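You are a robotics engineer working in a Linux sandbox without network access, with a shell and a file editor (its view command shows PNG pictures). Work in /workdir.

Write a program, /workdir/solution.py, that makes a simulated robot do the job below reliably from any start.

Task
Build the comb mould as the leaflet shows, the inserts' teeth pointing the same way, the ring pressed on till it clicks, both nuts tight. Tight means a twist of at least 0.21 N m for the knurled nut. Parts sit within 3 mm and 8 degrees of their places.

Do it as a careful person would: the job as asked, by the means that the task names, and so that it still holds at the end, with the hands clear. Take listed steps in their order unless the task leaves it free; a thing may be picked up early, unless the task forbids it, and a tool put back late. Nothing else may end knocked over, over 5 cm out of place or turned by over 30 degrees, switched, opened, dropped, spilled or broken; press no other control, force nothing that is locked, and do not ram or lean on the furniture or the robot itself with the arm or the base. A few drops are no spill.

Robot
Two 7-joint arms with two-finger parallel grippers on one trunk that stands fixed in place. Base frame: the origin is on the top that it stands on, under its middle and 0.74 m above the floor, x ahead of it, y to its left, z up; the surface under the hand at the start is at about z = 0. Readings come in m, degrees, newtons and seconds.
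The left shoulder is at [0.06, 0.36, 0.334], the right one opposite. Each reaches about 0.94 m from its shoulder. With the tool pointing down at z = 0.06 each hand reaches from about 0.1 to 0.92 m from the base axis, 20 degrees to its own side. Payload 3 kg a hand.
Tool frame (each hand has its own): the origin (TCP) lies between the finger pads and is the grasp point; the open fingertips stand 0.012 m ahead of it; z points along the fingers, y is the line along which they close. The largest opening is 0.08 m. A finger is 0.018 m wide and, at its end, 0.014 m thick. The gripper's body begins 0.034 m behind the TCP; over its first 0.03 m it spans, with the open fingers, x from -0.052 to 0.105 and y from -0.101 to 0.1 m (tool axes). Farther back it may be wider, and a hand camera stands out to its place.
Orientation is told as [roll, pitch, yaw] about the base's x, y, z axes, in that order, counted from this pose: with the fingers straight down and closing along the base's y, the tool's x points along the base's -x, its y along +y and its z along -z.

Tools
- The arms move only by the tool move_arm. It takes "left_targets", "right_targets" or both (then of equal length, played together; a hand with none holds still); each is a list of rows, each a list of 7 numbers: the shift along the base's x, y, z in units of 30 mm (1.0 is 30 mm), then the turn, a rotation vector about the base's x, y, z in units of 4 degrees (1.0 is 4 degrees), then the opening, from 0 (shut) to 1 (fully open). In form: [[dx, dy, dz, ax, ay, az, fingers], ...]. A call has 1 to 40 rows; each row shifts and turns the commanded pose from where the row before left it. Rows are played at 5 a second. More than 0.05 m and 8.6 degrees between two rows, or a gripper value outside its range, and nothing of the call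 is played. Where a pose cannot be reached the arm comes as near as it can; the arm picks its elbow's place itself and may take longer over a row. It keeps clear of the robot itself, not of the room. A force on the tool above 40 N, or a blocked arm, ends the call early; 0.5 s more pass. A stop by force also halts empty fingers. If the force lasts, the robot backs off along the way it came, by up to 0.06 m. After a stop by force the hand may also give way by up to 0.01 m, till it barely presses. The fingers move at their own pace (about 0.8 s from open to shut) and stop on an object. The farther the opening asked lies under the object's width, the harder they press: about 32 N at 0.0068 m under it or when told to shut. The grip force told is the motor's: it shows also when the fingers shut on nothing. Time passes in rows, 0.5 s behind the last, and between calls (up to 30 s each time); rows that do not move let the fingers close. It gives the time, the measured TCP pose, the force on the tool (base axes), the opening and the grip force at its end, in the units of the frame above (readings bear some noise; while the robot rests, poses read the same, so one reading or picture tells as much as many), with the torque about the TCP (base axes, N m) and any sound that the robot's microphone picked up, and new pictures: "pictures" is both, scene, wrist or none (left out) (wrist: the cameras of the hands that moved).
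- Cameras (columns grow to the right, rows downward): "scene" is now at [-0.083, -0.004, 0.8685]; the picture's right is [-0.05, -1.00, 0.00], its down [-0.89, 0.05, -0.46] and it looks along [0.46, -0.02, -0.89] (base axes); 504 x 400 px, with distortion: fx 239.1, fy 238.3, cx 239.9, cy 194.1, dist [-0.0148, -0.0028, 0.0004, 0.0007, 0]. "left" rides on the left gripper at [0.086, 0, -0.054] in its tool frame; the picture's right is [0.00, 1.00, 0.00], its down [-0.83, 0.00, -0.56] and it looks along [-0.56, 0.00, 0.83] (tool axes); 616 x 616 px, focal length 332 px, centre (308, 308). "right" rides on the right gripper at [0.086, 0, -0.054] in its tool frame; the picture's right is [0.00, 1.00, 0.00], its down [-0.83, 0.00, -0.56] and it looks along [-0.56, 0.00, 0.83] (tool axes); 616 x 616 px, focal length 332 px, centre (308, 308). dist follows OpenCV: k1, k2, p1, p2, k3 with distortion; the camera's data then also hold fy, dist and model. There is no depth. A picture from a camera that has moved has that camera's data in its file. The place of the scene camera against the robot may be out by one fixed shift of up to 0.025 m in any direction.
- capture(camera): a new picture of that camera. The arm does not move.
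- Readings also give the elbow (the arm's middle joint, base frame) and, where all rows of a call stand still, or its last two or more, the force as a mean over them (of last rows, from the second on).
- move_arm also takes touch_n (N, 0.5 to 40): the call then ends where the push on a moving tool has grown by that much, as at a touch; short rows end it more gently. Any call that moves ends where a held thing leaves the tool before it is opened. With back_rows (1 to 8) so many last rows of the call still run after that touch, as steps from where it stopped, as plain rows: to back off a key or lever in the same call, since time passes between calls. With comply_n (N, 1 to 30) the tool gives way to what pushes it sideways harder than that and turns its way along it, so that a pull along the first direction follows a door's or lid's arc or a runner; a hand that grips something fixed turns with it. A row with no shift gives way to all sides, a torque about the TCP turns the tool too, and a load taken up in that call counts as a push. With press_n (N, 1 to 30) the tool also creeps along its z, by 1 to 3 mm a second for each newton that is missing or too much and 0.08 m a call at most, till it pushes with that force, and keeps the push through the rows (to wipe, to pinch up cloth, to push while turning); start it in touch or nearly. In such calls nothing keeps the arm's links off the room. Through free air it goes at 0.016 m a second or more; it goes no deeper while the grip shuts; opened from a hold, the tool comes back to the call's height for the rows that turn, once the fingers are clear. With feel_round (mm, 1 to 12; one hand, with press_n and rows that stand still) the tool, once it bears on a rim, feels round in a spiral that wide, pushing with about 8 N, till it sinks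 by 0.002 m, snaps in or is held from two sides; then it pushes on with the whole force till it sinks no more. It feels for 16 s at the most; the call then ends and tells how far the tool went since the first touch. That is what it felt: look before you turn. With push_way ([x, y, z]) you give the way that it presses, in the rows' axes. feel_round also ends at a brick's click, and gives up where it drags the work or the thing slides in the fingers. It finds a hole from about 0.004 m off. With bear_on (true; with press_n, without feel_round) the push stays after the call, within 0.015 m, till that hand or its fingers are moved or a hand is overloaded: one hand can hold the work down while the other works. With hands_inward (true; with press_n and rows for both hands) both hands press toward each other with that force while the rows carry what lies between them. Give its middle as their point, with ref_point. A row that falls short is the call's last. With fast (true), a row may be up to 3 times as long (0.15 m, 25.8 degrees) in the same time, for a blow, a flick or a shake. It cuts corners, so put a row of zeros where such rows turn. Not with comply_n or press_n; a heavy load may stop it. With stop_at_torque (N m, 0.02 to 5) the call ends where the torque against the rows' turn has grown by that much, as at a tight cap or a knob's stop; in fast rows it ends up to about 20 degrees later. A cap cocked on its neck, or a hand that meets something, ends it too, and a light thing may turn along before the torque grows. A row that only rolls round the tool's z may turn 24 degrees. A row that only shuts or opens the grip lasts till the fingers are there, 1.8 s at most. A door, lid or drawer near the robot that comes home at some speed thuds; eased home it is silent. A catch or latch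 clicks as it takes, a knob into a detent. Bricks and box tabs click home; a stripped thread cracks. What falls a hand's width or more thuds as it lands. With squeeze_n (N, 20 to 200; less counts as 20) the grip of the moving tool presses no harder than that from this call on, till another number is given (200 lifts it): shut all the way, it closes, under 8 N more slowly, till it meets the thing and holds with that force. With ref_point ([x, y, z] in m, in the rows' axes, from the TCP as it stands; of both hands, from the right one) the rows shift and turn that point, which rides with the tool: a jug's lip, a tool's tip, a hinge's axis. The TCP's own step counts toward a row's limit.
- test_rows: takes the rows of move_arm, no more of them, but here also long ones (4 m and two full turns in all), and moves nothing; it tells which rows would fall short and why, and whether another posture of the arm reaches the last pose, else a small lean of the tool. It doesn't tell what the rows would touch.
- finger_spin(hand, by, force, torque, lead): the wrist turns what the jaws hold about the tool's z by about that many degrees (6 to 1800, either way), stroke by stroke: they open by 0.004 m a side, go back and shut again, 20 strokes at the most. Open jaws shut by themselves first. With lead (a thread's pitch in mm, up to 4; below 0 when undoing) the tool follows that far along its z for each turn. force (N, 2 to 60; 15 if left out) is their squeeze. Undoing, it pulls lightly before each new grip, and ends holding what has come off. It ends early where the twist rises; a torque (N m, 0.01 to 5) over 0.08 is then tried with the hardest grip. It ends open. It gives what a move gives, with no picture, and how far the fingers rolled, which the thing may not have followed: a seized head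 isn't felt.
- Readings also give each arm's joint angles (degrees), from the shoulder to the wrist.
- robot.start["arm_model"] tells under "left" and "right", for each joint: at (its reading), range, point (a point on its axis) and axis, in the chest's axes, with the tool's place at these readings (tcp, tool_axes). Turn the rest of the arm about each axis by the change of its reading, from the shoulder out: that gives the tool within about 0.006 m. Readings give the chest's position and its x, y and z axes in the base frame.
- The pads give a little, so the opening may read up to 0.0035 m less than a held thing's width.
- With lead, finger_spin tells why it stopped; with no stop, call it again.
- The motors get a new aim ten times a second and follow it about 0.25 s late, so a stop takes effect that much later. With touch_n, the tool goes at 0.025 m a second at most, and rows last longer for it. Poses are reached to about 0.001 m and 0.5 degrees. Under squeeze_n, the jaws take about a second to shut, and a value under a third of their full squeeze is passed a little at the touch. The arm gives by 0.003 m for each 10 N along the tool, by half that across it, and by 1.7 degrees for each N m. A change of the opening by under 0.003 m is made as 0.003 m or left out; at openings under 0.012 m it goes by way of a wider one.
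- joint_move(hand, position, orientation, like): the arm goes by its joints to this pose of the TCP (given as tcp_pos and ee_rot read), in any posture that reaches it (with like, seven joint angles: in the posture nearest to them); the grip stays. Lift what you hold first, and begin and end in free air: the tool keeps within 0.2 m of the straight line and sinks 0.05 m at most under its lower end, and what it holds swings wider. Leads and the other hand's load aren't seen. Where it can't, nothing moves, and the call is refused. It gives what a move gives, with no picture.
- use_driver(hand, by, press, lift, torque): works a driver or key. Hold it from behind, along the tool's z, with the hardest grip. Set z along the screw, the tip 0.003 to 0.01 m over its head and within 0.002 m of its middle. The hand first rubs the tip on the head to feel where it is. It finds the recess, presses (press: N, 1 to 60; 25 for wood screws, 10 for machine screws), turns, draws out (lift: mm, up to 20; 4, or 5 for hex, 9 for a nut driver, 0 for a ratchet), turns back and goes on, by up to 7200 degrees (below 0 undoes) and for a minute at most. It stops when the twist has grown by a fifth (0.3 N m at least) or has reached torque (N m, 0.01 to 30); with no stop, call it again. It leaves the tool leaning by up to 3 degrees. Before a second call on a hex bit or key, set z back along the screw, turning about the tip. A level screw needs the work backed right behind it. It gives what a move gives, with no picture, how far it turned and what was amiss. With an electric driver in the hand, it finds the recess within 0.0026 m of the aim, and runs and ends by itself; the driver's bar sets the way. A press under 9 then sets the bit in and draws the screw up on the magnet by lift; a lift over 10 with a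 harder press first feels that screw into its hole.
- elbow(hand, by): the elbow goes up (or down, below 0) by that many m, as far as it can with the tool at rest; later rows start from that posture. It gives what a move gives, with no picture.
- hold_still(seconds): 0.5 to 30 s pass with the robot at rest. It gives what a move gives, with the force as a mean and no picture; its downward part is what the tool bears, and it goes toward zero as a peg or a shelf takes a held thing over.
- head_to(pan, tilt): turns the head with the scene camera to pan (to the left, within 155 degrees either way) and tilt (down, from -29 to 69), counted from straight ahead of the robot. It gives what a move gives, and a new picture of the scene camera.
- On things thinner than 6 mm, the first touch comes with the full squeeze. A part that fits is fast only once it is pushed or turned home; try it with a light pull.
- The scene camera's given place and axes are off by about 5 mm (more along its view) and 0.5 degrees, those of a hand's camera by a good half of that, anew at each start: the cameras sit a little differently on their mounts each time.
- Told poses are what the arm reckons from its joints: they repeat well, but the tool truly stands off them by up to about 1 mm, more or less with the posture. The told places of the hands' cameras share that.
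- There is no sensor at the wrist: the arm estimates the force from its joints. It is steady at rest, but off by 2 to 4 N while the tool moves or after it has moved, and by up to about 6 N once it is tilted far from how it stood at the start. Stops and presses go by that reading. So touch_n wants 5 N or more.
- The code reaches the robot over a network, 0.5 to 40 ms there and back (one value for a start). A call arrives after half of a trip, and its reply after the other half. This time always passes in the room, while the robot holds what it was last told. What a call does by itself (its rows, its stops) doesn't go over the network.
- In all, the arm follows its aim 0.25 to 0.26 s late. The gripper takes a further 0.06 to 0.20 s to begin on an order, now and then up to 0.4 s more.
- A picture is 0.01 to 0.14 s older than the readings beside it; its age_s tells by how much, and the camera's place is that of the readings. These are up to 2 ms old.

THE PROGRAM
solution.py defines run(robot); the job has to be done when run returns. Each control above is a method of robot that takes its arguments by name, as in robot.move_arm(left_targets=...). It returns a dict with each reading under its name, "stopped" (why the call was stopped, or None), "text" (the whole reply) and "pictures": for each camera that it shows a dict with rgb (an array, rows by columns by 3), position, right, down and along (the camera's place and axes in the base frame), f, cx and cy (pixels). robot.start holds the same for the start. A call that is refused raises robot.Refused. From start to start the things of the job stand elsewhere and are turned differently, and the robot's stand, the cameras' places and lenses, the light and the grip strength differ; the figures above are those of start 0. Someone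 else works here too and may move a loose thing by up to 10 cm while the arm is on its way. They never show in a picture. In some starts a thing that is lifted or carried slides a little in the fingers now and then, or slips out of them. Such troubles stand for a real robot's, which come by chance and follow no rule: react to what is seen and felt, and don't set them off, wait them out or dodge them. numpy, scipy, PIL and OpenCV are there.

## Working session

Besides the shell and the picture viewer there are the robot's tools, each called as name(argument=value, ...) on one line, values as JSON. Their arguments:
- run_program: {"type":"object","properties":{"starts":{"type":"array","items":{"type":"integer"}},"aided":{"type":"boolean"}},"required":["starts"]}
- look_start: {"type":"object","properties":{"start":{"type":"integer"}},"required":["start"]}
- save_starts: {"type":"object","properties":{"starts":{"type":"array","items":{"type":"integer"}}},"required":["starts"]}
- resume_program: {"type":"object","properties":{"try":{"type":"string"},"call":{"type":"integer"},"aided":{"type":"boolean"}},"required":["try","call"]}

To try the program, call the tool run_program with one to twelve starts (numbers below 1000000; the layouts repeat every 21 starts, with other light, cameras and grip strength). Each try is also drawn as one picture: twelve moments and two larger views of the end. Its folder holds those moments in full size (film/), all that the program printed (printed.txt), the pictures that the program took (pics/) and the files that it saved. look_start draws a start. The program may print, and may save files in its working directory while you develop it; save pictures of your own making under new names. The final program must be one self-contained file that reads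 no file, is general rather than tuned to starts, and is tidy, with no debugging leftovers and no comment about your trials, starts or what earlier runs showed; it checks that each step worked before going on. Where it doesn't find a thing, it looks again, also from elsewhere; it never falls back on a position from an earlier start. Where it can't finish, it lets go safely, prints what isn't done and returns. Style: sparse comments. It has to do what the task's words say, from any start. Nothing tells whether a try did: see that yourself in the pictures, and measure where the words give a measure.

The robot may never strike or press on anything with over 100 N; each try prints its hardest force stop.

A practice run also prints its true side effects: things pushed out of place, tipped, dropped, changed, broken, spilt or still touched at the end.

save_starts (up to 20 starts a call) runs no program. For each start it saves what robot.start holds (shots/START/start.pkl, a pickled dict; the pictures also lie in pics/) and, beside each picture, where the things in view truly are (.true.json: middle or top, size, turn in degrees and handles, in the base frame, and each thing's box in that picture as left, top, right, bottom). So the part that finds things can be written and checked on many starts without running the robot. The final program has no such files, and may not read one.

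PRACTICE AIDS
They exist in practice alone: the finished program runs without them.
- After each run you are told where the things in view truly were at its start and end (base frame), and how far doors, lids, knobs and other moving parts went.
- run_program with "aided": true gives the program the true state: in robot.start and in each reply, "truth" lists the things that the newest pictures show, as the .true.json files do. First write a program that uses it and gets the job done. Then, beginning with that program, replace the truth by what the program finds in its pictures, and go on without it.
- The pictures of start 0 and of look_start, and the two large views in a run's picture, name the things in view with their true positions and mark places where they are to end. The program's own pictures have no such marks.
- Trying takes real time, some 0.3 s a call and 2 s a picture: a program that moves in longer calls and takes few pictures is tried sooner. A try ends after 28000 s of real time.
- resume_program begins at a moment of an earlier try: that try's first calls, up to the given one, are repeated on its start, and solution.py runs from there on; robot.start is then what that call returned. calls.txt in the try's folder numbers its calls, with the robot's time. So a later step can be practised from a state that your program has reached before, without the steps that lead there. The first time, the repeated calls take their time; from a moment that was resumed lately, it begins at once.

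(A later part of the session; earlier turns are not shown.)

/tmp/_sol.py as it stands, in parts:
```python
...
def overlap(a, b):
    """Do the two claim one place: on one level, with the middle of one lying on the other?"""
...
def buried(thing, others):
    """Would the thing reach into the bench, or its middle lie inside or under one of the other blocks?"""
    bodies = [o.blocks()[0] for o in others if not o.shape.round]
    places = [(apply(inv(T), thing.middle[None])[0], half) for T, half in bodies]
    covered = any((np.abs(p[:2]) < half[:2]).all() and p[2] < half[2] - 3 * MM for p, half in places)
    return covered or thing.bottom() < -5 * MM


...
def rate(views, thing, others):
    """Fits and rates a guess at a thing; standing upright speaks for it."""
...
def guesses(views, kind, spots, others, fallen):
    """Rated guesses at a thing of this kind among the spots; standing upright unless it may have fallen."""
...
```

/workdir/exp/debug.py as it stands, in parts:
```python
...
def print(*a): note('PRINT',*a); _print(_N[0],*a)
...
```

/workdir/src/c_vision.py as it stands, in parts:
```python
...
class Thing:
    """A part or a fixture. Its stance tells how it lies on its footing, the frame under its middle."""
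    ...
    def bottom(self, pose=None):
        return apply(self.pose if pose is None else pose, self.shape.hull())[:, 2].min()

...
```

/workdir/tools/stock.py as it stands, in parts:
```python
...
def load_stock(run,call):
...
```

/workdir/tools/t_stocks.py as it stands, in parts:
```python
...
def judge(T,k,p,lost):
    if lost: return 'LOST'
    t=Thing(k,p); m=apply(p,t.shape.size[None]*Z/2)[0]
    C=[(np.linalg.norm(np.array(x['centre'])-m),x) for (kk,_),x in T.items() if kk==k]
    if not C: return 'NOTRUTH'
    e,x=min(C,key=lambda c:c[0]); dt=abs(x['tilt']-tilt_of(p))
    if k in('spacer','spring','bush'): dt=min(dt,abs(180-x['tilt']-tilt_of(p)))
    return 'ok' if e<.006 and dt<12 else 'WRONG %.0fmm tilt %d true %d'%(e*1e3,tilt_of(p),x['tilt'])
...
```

resume_program(try="042_start46", call=263, aided=true)

```text
start 46: the program ran to its end; ended at 586 s after 82 calls; force stops 0; side effects: none; picture: runs/044_start46/film.png
truly, at the start (base frame, m): mould base middle [0.708, -0.175, 0.049], turned 145.0 degrees; ejector plate middle [0.345, 0.007, 0.024], turned -26.0 degrees; spacer block middle [0.136, -0.165, 0.016], turned 3.0 degrees; return spring middle [0.491, -0.073, 0.011], turned -82.0 degrees; spacer block middle [0.185, -0.02, 0.016], turned 34.0 degrees; cavity plate middle [0.324, 0.137, 0.008], turned -25.0 degrees; brass comb insert middle [0.434, -0.09, 0.007], turned 36.0 degrees; copper comb insert middle [0.308, -0.151, 0.007], turned -154.0 degrees; guide bush middle [0.646, 0.059, 0.007], turned -76.0 degrees; top plate middle [0.761, 0.108, 0.01], turned 8.0 degrees; sprue bush middle [0.781, 0.214, 0.012], turned 41.0 degrees; locating ring middle [0.57, 0.015, 0.006], turned -31.0 degrees; knurled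 nut middle [0.606, 0.119, 0.008], turned -12.0 degrees; knurled nut middle [0.454, 0.124, 0.008], turned -69.0 degrees; leaflet middle [0.459, 0.32, 0.133], turned -3.0 degrees
truly, at the end (base frame, m): mould base middle [0.708, -0.175, 0.049], turned 145.0 degrees; ejector plate middle [0.708, -0.175, 0.04], turned 145.0 degrees; spacer block middle [0.761, -0.213, 0.032], turned 145.0 degrees; return spring middle [0.677, -0.153, 0.037], turned 35.0 degrees; spacer block middle [0.654, -0.137, 0.032], turned 145.0 degrees; return spring middle [0.29, -0.245, 0.011], turned -143.0 degrees; cavity plate middle [0.324, 0.137, 0.008], turned -25.0 degrees; brass comb insert middle [0.434, -0.09, 0.007], turned 36.0 degrees; copper comb insert middle [0.308, -0.151, 0.007], turned -154.0 degrees; guide bush middle [0.439, -0.156, 0.007], turned 51.0 degrees; guide bush middle [0.646, 0.059, 0.007], turned -76.0 degrees; top plate middle [0.761, 0.108, 0.01], turned 8.0 degrees; sprue bush middle [0.781, 0.214, 0.012], turned 41.0 degrees; locating ring middle [0.53, 0.015, 0.006], turned -19.0 degrees; knurled nut middle [0.606, 0.119, 0.008], turned -12.0 degrees; knurled nut middle [0.454, 0.124, 0.008], turned -69.0 degrees
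345 The mould is built.
done ['cop', 'bra', 'top', 'sta', 'cav', 'nut', 'rin', 'nut', 'spr', 'bus', 'bus', 'spr'] []
real s 178
```

resume_program(try="042_start45", call=287, aided=true)

```text
start 45: the program ran to its end; ended at 665 s after 75 calls; force stops 0; side effects: none; picture: runs/045_start45/film.png
truly, at the start (base frame, m): mould base middle [0.525, 0.013, 0.049], turned 172.0 degrees; ejector plate middle [0.159, -0.091, 0.024], turned 94.0 degrees; spacer block middle [0.499, 0.145, 0.016], turned 108.0 degrees; spacer block middle [0.328, 0.01, 0.016], turned -122.0 degrees; return spring middle [0.518, -0.092, 0.011], turned 45.0 degrees; cavity plate middle [0.273, 0.141, 0.008], turned 12.0 degrees; brass comb insert middle [0.449, -0.153, 0.007], turned -93.0 degrees; copper comb insert middle [0.075, 0.088, 0.007], turned -17.0 degrees; guide bush middle [0.445, -0.085, 0.007], turned -85.0 degrees; guide bush middle [0.784, -0.044, 0.007], turned -95.0 degrees; top plate middle [0.798, 0.279, 0.01], turned 136.0 degrees; locating ring middle [0.84, -0.179, 0.006], turned 73.0 degrees; knurled nut middle [0.678, 0.118, 0.008], turned -162.0 degrees; knurled nut middle [0.673, -0.134, 0.008], turned -27.0 degrees; leaflet middle [0.443, 0.324, 0.133], turned -3.0 degrees; bush stand middle [0.795, 0.035, 0.007], turned 0.0 degrees
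truly, at the end (base frame, m): mould base middle [0.525, 0.013, 0.049], turned 172.0 degrees; ejector plate middle [0.525, 0.013, 0.04], turned 172.0 degrees; spacer block middle [0.59, 0.004, 0.032], turned 172.0 degrees; return spring middle [0.487, 0.038, 0.037], turned 31.0 degrees; spacer block middle [0.46, 0.021, 0.032], turned 172.0 degrees; return spring middle [0.53, -0.105, 0.011], turned 35.0 degrees; cavity plate middle [0.273, 0.141, 0.008], turned 12.0 degrees; brass comb insert middle [0.449, -0.153, 0.007], turned -93.0 degrees; copper comb insert middle [0.075, 0.088, 0.007], turned -17.0 degrees; guide bush middle [0.373, -0.065, 0.007], turned 173.0 degrees; guide bush middle [0.784, -0.044, 0.007], turned -95.0 degrees; top plate middle [0.798, 0.279, 0.01], turned 136.0 degrees; sprue bush middle [0.334, 0.015, 0.012], turned -140.0 degrees; knurled nut middle [0.678, 0.118, 0.008], turned -162.0 degrees; knurled nut middle [0.673, -0.134, 0.008], turned -27.0 degrees; leaflet middle [0.443, 0.324, 0.133], turned -3.0 degrees
361 Trying again: the spring or something near it was in the fingers' way.
362 Trying again: no free way for the right arm.
362 Trying again: no free way for the right arm.
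362 Trying again: no free way for the right arm.
362 Trying again: no free way for the right arm.
362 Trying again: no free way for the right arm.
362 Trying again: no free way for the right arm.
362 Trying again: no free way for the right arm.
362 Trying again: no free way for the right arm.
362 Trying again: no free way for the right arm.
362 Trying again: no free way for the right arm.
362 Trying again: no free way for the right arm.
362 Trying again: no free way for the right arm.
362 Trying again: no free way for the right arm.
362 Trying again: no free way for the right arm.
362 Not done: spring.
done ['cop', 'bra', 'top', 'sta', 'cav', 'nut', 'nut', 'rin', 'spr', 'spr', 'bus', 'bus', 'spr'] ['spring']
real s 283
```

resume_program(try="042_start54", call=272, aided=true)

```text
start 54: the program ran to its end; ended at 686 s after 128 calls; force stops 1, the hardest at 40 N; side effects: none; picture: runs/046_start54/film.png
truly, at the start (base frame, m): mould base middle [0.332, 0.164, 0.049], turned -172.0 degrees; ejector plate middle [0.429, 0.384, 0.024], turned -64.0 degrees; spacer block middle [0.412, 0.546, 0.016], turned -75.0 degrees; return spring middle [0.537, 0.155, 0.011], turned 37.0 degrees; spacer block middle [0.192, 0.227, 0.016], turned -178.0 degrees; return spring middle [0.486, 0.515, 0.011], turned 124.0 degrees; cavity plate middle [0.549, 0.404, 0.008], turned -80.0 degrees; brass comb insert middle [0.547, 0.27, 0.007], turned 83.0 degrees; copper comb insert middle [0.408, 0.651, 0.007], turned -134.0 degrees; top plate middle [0.612, -0.11, 0.01], turned 5.0 degrees; sprue bush middle [0.504, 0.015, 0.012], turned -100.0 degrees; locating ring middle [0.241, -0.097, 0.006], turned -125.0 degrees; knurled nut middle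 [0.482, 0.226, 0.008], turned 141.0 degrees; knurled nut middle [0.332, 0.038, 0.008], turned 34.0 degrees; bush stand middle [0.435, -0.095, 0.007], turned -90.0 degrees; leaflet middle [0.734, 0.236, 0.133], turned -89.0 degrees
truly, at the end (base frame, m): mould base middle [0.332, 0.164, 0.049], turned -172.0 degrees; ejector plate middle [0.332, 0.165, 0.04], turned -172.0 degrees; spacer block middle [0.267, 0.156, 0.032], turned -172.0 degrees; return spring middle [0.537, 0.155, 0.011], turned 37.0 degrees; spacer block middle [0.397, 0.174, 0.032], turned 8.0 degrees; cavity plate middle [0.549, 0.404, 0.008], turned -80.0 degrees; brass comb insert middle [0.547, 0.27, 0.007], turned 83.0 degrees; copper comb insert middle [0.408, 0.651, 0.007], turned -134.0 degrees; guide bush middle [0.301, -0.161, 0.007], turned -114.0 degrees; guide bush middle [0.332, -0.218, 0.007], turned -41.0 degrees; top plate middle [0.612, -0.11, 0.01], turned 5.0 degrees; sprue bush middle [0.504, 0.015, 0.012], turned -100.0 degrees; locating ring middle [0.241, -0.097, 0.006], turned -125.0 degrees; knurled nut middle [0.482, 0.226, 0.008], turned 141.0 degrees; knurled nut middle [0.336, -0.066, 0.008], turned -53.0 degrees
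400 The mould is built.
done ['cop', 'bra', 'top', 'sta', 'cav', 'nut', 'rin', 'spr', 'bus', 'spr', 'nut', 'bus', 'spr'] []
real s 205
```

resume_program(try="042_start63", call=397, aided=true)

```text
start 63: the program ran to its end; ended at 859 s after 96 calls; force stops 0; side effects: none; picture: runs/047_start63/film.png
truly, at the start (base frame, m): mould base middle [0.519, 0.04, 0.049], turned -178.0 degrees; ejector plate middle [0.407, -0.223, 0.024], turned -178.0 degrees; spacer block middle [0.211, -0.082, 0.016], turned -74.0 degrees; return spring middle [0.52, -0.074, 0.011], turned 135.0 degrees; spacer block middle [0.109, 0.061, 0.016], turned 150.0 degrees; return spring middle [0.33, -0.048, 0.011], turned -49.0 degrees; cavity plate middle [0.302, 0.121, 0.008], turned -180.0 degrees; brass comb insert middle [0.303, -0.28, 0.007], turned -52.0 degrees; copper comb insert middle [0.143, 0.202, 0.007], turned -67.0 degrees; guide bush middle [0.782, -0.06, 0.007], turned 174.0 degrees; guide bush middle [0.355, 0.015, 0.007], turned -70.0 degrees; top plate middle [0.74, 0.259, 0.01], turned 100.0 degrees; sprue bush middle [0.625, -0.064, 0.012], turned 4.0 degrees; locating ring middle [0.858, -0.048, 0.006], turned 21.0 degrees; knurled nut middle [0.819, 0.053, 0.008], turned 150.0 degrees; knurled nut middle [0.41, -0.114, 0.008], turned -156.0 degrees
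truly, at the end (base frame, m): mould base middle [0.519, 0.04, 0.049], turned -178.0 degrees; ejector plate middle [0.519, 0.039, 0.04], turned -178.0 degrees; spacer block middle [0.453, 0.038, 0.032], turned 2.0 degrees; return spring middle [0.556, 0.04, 0.037], turned 110.0 degrees; spacer block middle [0.585, 0.041, 0.032], turned -178.0 degrees; return spring middle [0.48, 0.038, 0.037], turned -103.0 degrees; cavity plate middle [0.55, 0.103, 0.019], turned 177.0 degrees; brass comb insert middle [0.303, -0.28, 0.007], turned -52.0 degrees; copper comb insert middle [0.143, 0.202, 0.007], turned -67.0 degrees; guide bush middle [0.782, -0.06, 0.007], turned 174.0 degrees; guide bush middle [0.323, 0.014, 0.007], turned -103.0 degrees; top plate middle [0.559, -0.184, 0.01], turned -150.0 degrees; sprue bush middle [0.519, -0.104, 0.012], turned 139.0 degrees; locating ring middle [0.858, -0.048, 0.006], turned 21.0 degrees; knurled nut middle [0.819, 0.053, 0.008], turned 150.0 degrees; knurled nut middle [0.41, -0.114, 0.008], turned -156.0 degrees
491 Trying again: no hand can get at the cavity.
491 Trying again: no hand can get at the cavity.
491 Trying again: no hand can get at the cavity.
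491 Trying again: no hand can get at the cavity.
491 Trying again: no hand can get at the cavity.
491 Trying again: no hand can get at the cavity.
491 Trying again: no hand can get at the cavity.
491 Trying again: no hand can get at the cavity.
491 Trying again: no hand can get at the cavity.
491 Trying again: no hand can get at the cavity.
493 Not done: cavity.
done ['cop', 'bra', 'top', 'sta', 'cav', 'nut', 'nut', 'rin', 'bus', 'bus', 'spr'] []
real s 346
```

resume_program(try="042_start49", call=699, aided=true)

```text
start 49: the program ran to its end; ended at 1514 s after 175 calls; force stops 0; side effects: none; picture: runs/048_start49/film.png
truly, at the start (base frame, m): mould base middle [0.513, 0.077, 0.049], turned 154.0 degrees; ejector plate middle [0.147, -0.055, 0.024], turned -76.0 degrees; spacer block middle [0.547, -0.142, 0.016], turned 151.0 degrees; spacer block middle [0.349, 0.139, 0.016], turned -27.0 degrees; cavity plate middle [0.162, 0.115, 0.008], turned -104.0 degrees; brass comb insert middle [0.401, -0.146, 0.007], turned 166.0 degrees; copper comb insert middle [0.348, -0.067, 0.007], turned 159.0 degrees; guide bush middle [0.709, 0.032, 0.007], turned -11.0 degrees; guide bush middle [0.899, 0.226, 0.007], turned 81.0 degrees; top plate middle [0.713, -0.214, 0.01], turned 117.0 degrees; sprue bush middle [0.704, 0.128, 0.012], turned -75.0 degrees; locating ring middle [0.823, -0.032, 0.006], turned 28.0 degrees; knurled nut middle [0.897, -0.113, 0.008], turned 134.0 degrees; knurled nut middle [0.655, -0.032, 0.008], turned -86.0 degrees; leaflet middle [0.503, 0.301, 0.133], turned -2.0 degrees; bush stand middle [0.795, 0.035, 0.007], turned 0.0 degrees
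truly, at the end (base frame, m): mould base middle [0.513, 0.077, 0.049], turned 154.0 degrees; ejector plate middle [0.513, 0.077, 0.04], turned 154.0 degrees; spacer block middle [0.453, 0.106, 0.032], turned 154.0 degrees; spacer block middle [0.573, 0.048, 0.032], turned 155.0 degrees; cavity plate middle [0.513, 0.077, 0.056], turned -26.0 degrees; brass comb insert middle [0.49, 0.088, 0.065], turned -26.0 degrees; copper comb insert middle [0.535, 0.067, 0.065], turned -26.0 degrees; guide bush middle [0.454, 0.106, 0.071], turned 25.0 degrees; guide bush middle [0.572, 0.048, 0.071], turned 139.0 degrees; top plate middle [0.513, 0.078, 0.074], turned -26.0 degrees; sprue bush middle [0.704, 0.128, 0.012], turned -75.0 degrees; locating ring middle [0.823, -0.032, 0.006], turned 28.0 degrees; knurled nut middle [0.897, -0.113, 0.008], turned 134.0 degrees; knurled nut middle [0.655, -0.032, 0.008], turned -86.0 degrees
874 The mould is built.
done ['sta', 'rin', 'nut', 'nut', 'spr'] []
real s 565
```

```bash
cd /workdir && for r in 044 045 046 047 048; do echo "# $r"; grep -E "SLIP|FOUND|PRINT|==|put down|stopped|see" runs/${r}_*/notes.txt | grep -vE "DEVIATES|seen" | cut -c1-200 | uniq -f2 | head -22; done; cat /tmp/s1.txt /tmp/s2.txt | grep -vE "> ok"
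```

```text
# 044
273 423s FOUND spring stance 0 lean 1 [-87.9  -3.5  16.2]
273 423s == ring fetch right 0.5 0
280 463s see ring 0.80 [569.8  15.7  -0.5]
287 474s put down -0.624 [529.8  15.3   0. ]
289 477s == spring fetch right 3.9 14
296 513s see spring 0.71 [ 633.8 -127.3   16. ]
303 531s put down 0.0225 [569.1 -64.7   0. ]
305 534s == spring direct right 4.8 0.018
323 555s see spring 0.76 [568.  -64.2   0.4]
345 586s PRINT The mould is built.
# 045
302 453s FOUND spring stance 0 lean 2 [-41.3  20.2  26.5]
302 453s == sprue fetch right 0.6 0
306 490s see sprue 0.78 [389.4   4.4  -0.4]
314 507s put down -0.43 [333.8  15.    0. ]
316 510s == bush fetch right 0.8 0
324 550s see bush 0.81 [445.4 -84.7  -0.2]
333 569s put down -0.245 [373. -65.   0.]
335 572s == spring fetch right 0.8 0
343 609s see spring 0.78 [518.4 -91.8  -0.5]
350 620s put down -0.742 [ 530.1 -105.1    0. ]
352 623s == spring fetch right 4.2 0
359 659s see spring 0.74 [486.5  38.4  26. ]
361 663s PRINT Trying again: the spring or something near it was in the fingers' way.
362 665s PRINT Trying again: no free way for the right arm.
362 665s PRINT Not done: spring.
# 046
285 441s FOUND ejector stance 0 lean 26 [ 41.5 -55.5  11.5]
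285 441s == nut fetch left 0.7 0
292 480s see nut 0.67 [331.5  37.8  -0.2]
299 493s put down -0.411 [335.2 -66.3   0. ]
301 496s == shove ejector [  9.9 -69.3   0. ]
308 510s see ejector 0.82 [380.  115.2  10.9]
311 518s stopped move_arm {'touch_n': 15} stopped in row 16 (left hand): the force on the tool passed its limit at 40 N (the readings are from after the stop); the commanded pose is now the measured o
323 535s FOUND ejector stance 0 lean 0 [ 40.9 -82.7   0.1]
323 535s == shove ejector [67.  20.4  0. ]
330 570s see ejector 0.94 [382.7  88.    0.4]
348 599s FOUND ejector stance 0 lean 0 [100.3 -71.1  -0. ]
348 599s == ejector fetch right 2.2 15
355 618s see ejector 0.94 [441.4 108.3   0.2]
363 635s put down 0.615 [374.6 365.9   0. ]
365 638s == ejector direct right 2.2 0
378 653s see ejector 0.84 [374.2 367.3   0.4]
400 686s PRINT The mould is built.
# 047
415 632s FOUND cavity stance 90 lean 31 [84.3 63.   4. ]
415 632s == shove cavity [-69.9   3.3   0. ]
422 672s see cavity 0.73 [600.7  83.2  24.1]
439 708s FOUND cavity stance 0 lean 18 [32.4 59.8 11.2]
439 708s == top fetch left 2.5 34
446 744s see top 0.98 [739.6 259.1   0.1]
455 761s put down 0.59 [ 558.5 -185.6    0. ]
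457 763s == bush fetch left 0.6 0
464 777s see bush 0.81 [354.7  14.8   0.1]
471 788s put down -0.482 [322.8  14.5   0. ]
473 791s == sprue fetch left 0.6 0
481 808s see sprue 0.70 [624.2 -64.6  -0.6]
489 823s put down -0.733 [ 519.3 -105.6    0. ]
491 825s PRINT Trying again: no hand can get at the cavity.
493 859s PRINT Not done: cavity.
# 048
711 1134s FOUND top stance 180 lean 0 [  -5.  -103.     0.1]
711 1134s == shove top [-15.5 -31.4   0. ]
718 1174s see top 0.78 [463.3 -12.9  19.8]
735 1204s FOUND top stance 180 lean 0 [  -4.7 -114.1   -0.1]
735 1204s == shove top [-15.5 -31.4   0. ]
743 1244s see top 0.78 [458.8 -22.6  19.6]
762 1279s FOUND top stance 180 lean 0 [  -4.5 -120.6    0.2]
762 1279s == shove top [-15.6 -31.4   0. ]
770 1318s see top 0.80 [456.  -28.4  19.8]
790 1349s FOUND top stance 180 lean 0 [  -4.3 -129.5    0.1]
790 1349s == top fetch right 16 35
796 1376s see top 0.86 [452.3 -37.3  20.2]
805 1406s put down -0.591 [ 417.  -113.6   80. ]
808 1411s == top fetch right 3 35
816 1432s see top 0.84 [ 417.7 -113.7   80. ]
823 1445s put down 0.0372 [ 404.8 -109.1   66.3]
836 1463s FOUND top stance 0 lean 0 [ -37.3 -246.5    0.1]
836 1463s == top direct right 1.9 0
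852 1483s see top 0.98 [ 371.5 -128.2    0.2]
874 1514s PRINT The mould is built.
041_start48:1210 top ok -> LOST 
041_start48:1267 top ok -> LOST 
041_start51:157 spacer WRONG 18mm tilt 89 true 0 -> LOST 
041_start51:179 spacer LOST -> LOST [([0.668, 0.173, 0.048], 0), ([0.669, 0.166, 0.016], 0)]
041_start51:206 spacer LOST -> LOST [([0.668, 0.173, 0.048], 0), ([0.669, 0.166, 0.016], 0)]
041_start51:284 spacer LOST -> LOST [([0.668, 0.173, 0.048], 0), ([0.669, 0.166, 0.016], 0)]
041_start60:129 spacer LOST -> LOST [([0.381, 0.078, 0.048], 0), ([0.372, 0.074, 0.016], 0)]
041_start60:230 spacer LOST -> LOST [([0.381, 0.078, 0.048], 0), ([0.372, 0.074, 0.016], 0)]
042_start57:482 cavity ok -> LOST 
042_start61:122 spacer NOTRUTH -> NOTRUTH 
79
042_start57:516 base LOST -> LOST [([0.448, 0.185, 0.049], 0)]
042_start61:878 bush LOST -> LOST [([0.551, 0.086, 0.008], 90), ([0.495, 0.023, 0.071], 0)]
042_start61:941 bush NOTRUTH -> NOTRUTH 
042_start61:1251 nut LOST -> WRONG 118mm tilt 82 true 0 [([0.529, -0.06, 0.008], 0), ([0.821, -2.174, -0.725], 90)]
042_start61:1286 nut LOST -> LOST [([0.529, -0.06, 0.008], 0), ([0.824, -2.271, -0.725], 90)]
042_start61:1343 nut LOST -> LOST [([0.529, -0.06, 0.008], 0), ([0.824, -2.271, -0.725], 90)]
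042_start61:1458 nut WRONG 61mm tilt 86 true 0 -> WRONG 63mm tilt 86 true 0 
58
```

```bash
cd /workdir; sed -n '/^7[12][0-9] /p' runs/048_start49/calls.txt | head -12; sed -n '/^31[0-2] /p' runs/046_start54/calls.txt; cd tools; cat > t_tmp.py <<'EOF'
from t_stocks import *
for a in sys.argv[1:]:
    run,call=a.split(':'); d,V,O,T=load_stock(run,int(call)); k,p,st,_=d['after'][0]
    g=Thing(k,p,stance=st)
    print(a,k,len(V),'true',[(x['centre'],x['tilt']) for (kk,_),x in T.items() if kk==k],p[:3,3],'bottom %.1f'%(g.bottom()*1e3),buried(g,O),[o.kind for o in O if overlap(g,o)],'rate %.2f'%rate(V,g,O))
    R=sorted(guesses(V,k,d['spots'],O,True),key=lambda r:-r[0])
    print('   ',[(round(float(r),2),judge(T,k,t.pose,False)) for r,t in R[:8]],flush=True)
EOF
python t_tmp.py 042_start57:482 042_start61:878; grep -h "== shove" -A12 ../runs/043_start1[456]*/notes.txt | grep -E "shove|FOUND|see " | cut -c1-100
```

```text
710 1134.2 s hold_still
711 1134.3 s capture
712 1166.0 s move_arm
713 1170.4 s joint_move
714 1171.4 s hold_still
715 1171.5 s capture
716 1172.5 s joint_move
717 1173.5 s hold_still
718 1173.5 s capture
719 1175.2 s move_arm
720 1177.5 s move_arm
721 1179.2 s move_arm
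310 513.8 s move_arm
311 517.5 s move_arm
312 518.2 s move_arm
042_start57:482 cavity 3 true [([0.447, 0.213, 0.086], 18)] [0.45 0.22 0.08] bottom 51.7 False [] rate 0.89
    [(0.4, 'WRONG 72mm tilt 89 true 18'), (0.38, 'WRONG 54mm tilt 91 true 18'), (0.34, 'WRONG 38mm tilt 108 true 18'), (0.32, 'WRONG 49mm tilt 90 true 18'), (0.32, 'WRONG 79mm tilt 89 true 18'), (0.31, 'WRONG 37mm tilt 89 true 18'), (0.31, 'WRONG 127mm tilt 89 true 18'), (0.31, 'WRONG 39mm tilt 71 true 18')]
042_start61:878 bush 4 true [([0.551, 0.086, 0.008], 90), ([0.495, 0.023, 0.071], 0)] [0.54 0.11 0.  ] bottom 0.0 False [] rate 0.08
    [(0.5, 'WRONG 58mm tilt 92 true 0'), (0.49, 'WRONG 77mm tilt 90 true 0'), (0.48, 'WRONG 51mm tilt 91 true 0'), (0.48, 'WRONG 77mm tilt 90 true 0'), (0.48, 'WRONG 63mm tilt 93 true 90'), (0.48, 'WRONG 77mm tilt 89 true 0'), (0.48, 'WRONG 37mm tilt 91 true 0'), (0.46, 'WRONG 90mm tilt 89 true 0')]
295 421s == shove cavity [  1.7 -35.    0. ]
300 447s see cavity 0.89 [312.9 160.6  -0.1]
319 480s == shove cavity [  1.9 -35.    0. ]
326 512s see cavity 0.89 [313.8 155.5   0.2]
352 561s see cavity 0.89 [313.8 144.5   0.3]
260 352s == shove cavity [-35.   -1.2   0. ]
264 370s see cavity 0.91 [552.1 365.    0.1]
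294 410s see cavity 0.91 [529.3 364.8  -0. ]
```

```bash
cd /workdir && grep "recognise" runs/0[34]*/notes.txt | python -c "
import sys,collections
P=collections.defaultdict(list); N=collections.defaultdict(list); S=collections.defaultdict(list)
for l in sys.stdin:
    k=l.split()[3]; g=eval(l[l.index('['):]); survey=int(l.split()[0].split(':')[1])<82 and all(x[2]==0 for x in g)
    for x in g:
        if x[0]: (S if survey else P)[k].append((x[1],x[2]))
    F=[x for x in g if x[0]]
    N[k]+=[(x[1],x[2]) for x in g if not x[0] and all(abs(x[3][0]-f[3][0])+abs(x[3][1]-f[3][1])>25 for f in F)]
for k in P: print(k,len(P[k]),'low',sorted(P[k])[:5],'| survey low',sorted(S[k])[:1],'| false high',sorted(N[k])[-3:])
"
```

```text
spacer 36 low [(0.52, 89), (0.69, 89), (0.77, 0), (0.8, 0), (0.82, 89)] | survey low [(0.74, 0)] | false high [(0.44, 89), (0.46, 89), (0.46, 89)]
brass 9 low [(0.85, 89), (0.93, 180), (1.03, 0), (1.05, 0), (1.05, 0)] | survey low [(0.96, 0)] | false high [(0.56, 89), (0.57, 89), (0.57, 180)]
sprue 6 low [(0.52, 129), (0.65, 0), (0.74, 0), (0.76, 0), (0.77, 0)] | survey low [(0.61, 0)] | false high [(0.48, 0), (0.48, 89), (0.72, 129)]
nut 12 low [(0.5, 89), (0.83, 0), (0.88, 0), (0.89, 0), (0.92, 0)] | survey low [(0.78, 0)] | false high [(0.55, 89), (0.55, 89), (0.58, 89)]
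top 27 low [(0.6, 89), (0.63, 89), (0.73, 89), (0.75, 89), (0.77, 89)] | survey low [(0.89, 0)] | false high [(0.64, 0), (0.64, 0), (0.65, 0)]
ejector 25 low [(0.5, 89), (0.51, 89), (0.56, 0), (0.65, 89), (0.72, 0)] | survey low [(0.82, 0)] | false high [(0.5, 0), (0.5, 89), (0.5, 89)]
cavity 19 low [(0.7, 89), (0.73, 89), (0.73, 180), (0.76, 89), (0.79, 0)] | survey low [(0.78, 0)] | false high [(0.46, 0), (0.47, 0), (0.48, 89)]
copper 10 low [(0.73, 180), (0.81, 89), (0.89, 180), (0.92, 180), (1.01, 0)] | survey low [(0.97, 0)] | false high [(0.51, 180), (0.56, 89), (0.74, 89)]
spring 23 low [(0.59, 89), (0.62, 89), (0.65, 89), (0.69, 89), (0.7, 89)] | survey low [(0.7, 0)] | false high [(0.58, 0), (0.6, 0), (0.63, 0)]
bush 12 low [(0.6, 89), (0.69, 0), (0.75, 0), (0.76, 0), (0.77, 0)] | survey low [(0.69, 0)] | false high [(0.71, 0), (0.71, 0), (0.71, 0)]
base 1 low [(0.68, 0)] | survey low [(0.75, 0)] | false high [(0.34, 0), (0.34, 0), (0.35, 0)]
ring 4 low [(0.86, 0), (0.86, 0), (0.93, 0), (0.93, 0)] | survey low [(0.8, 0)] | false high [(0.37, 0), (0.37, 0), (0.45, 89)]
```

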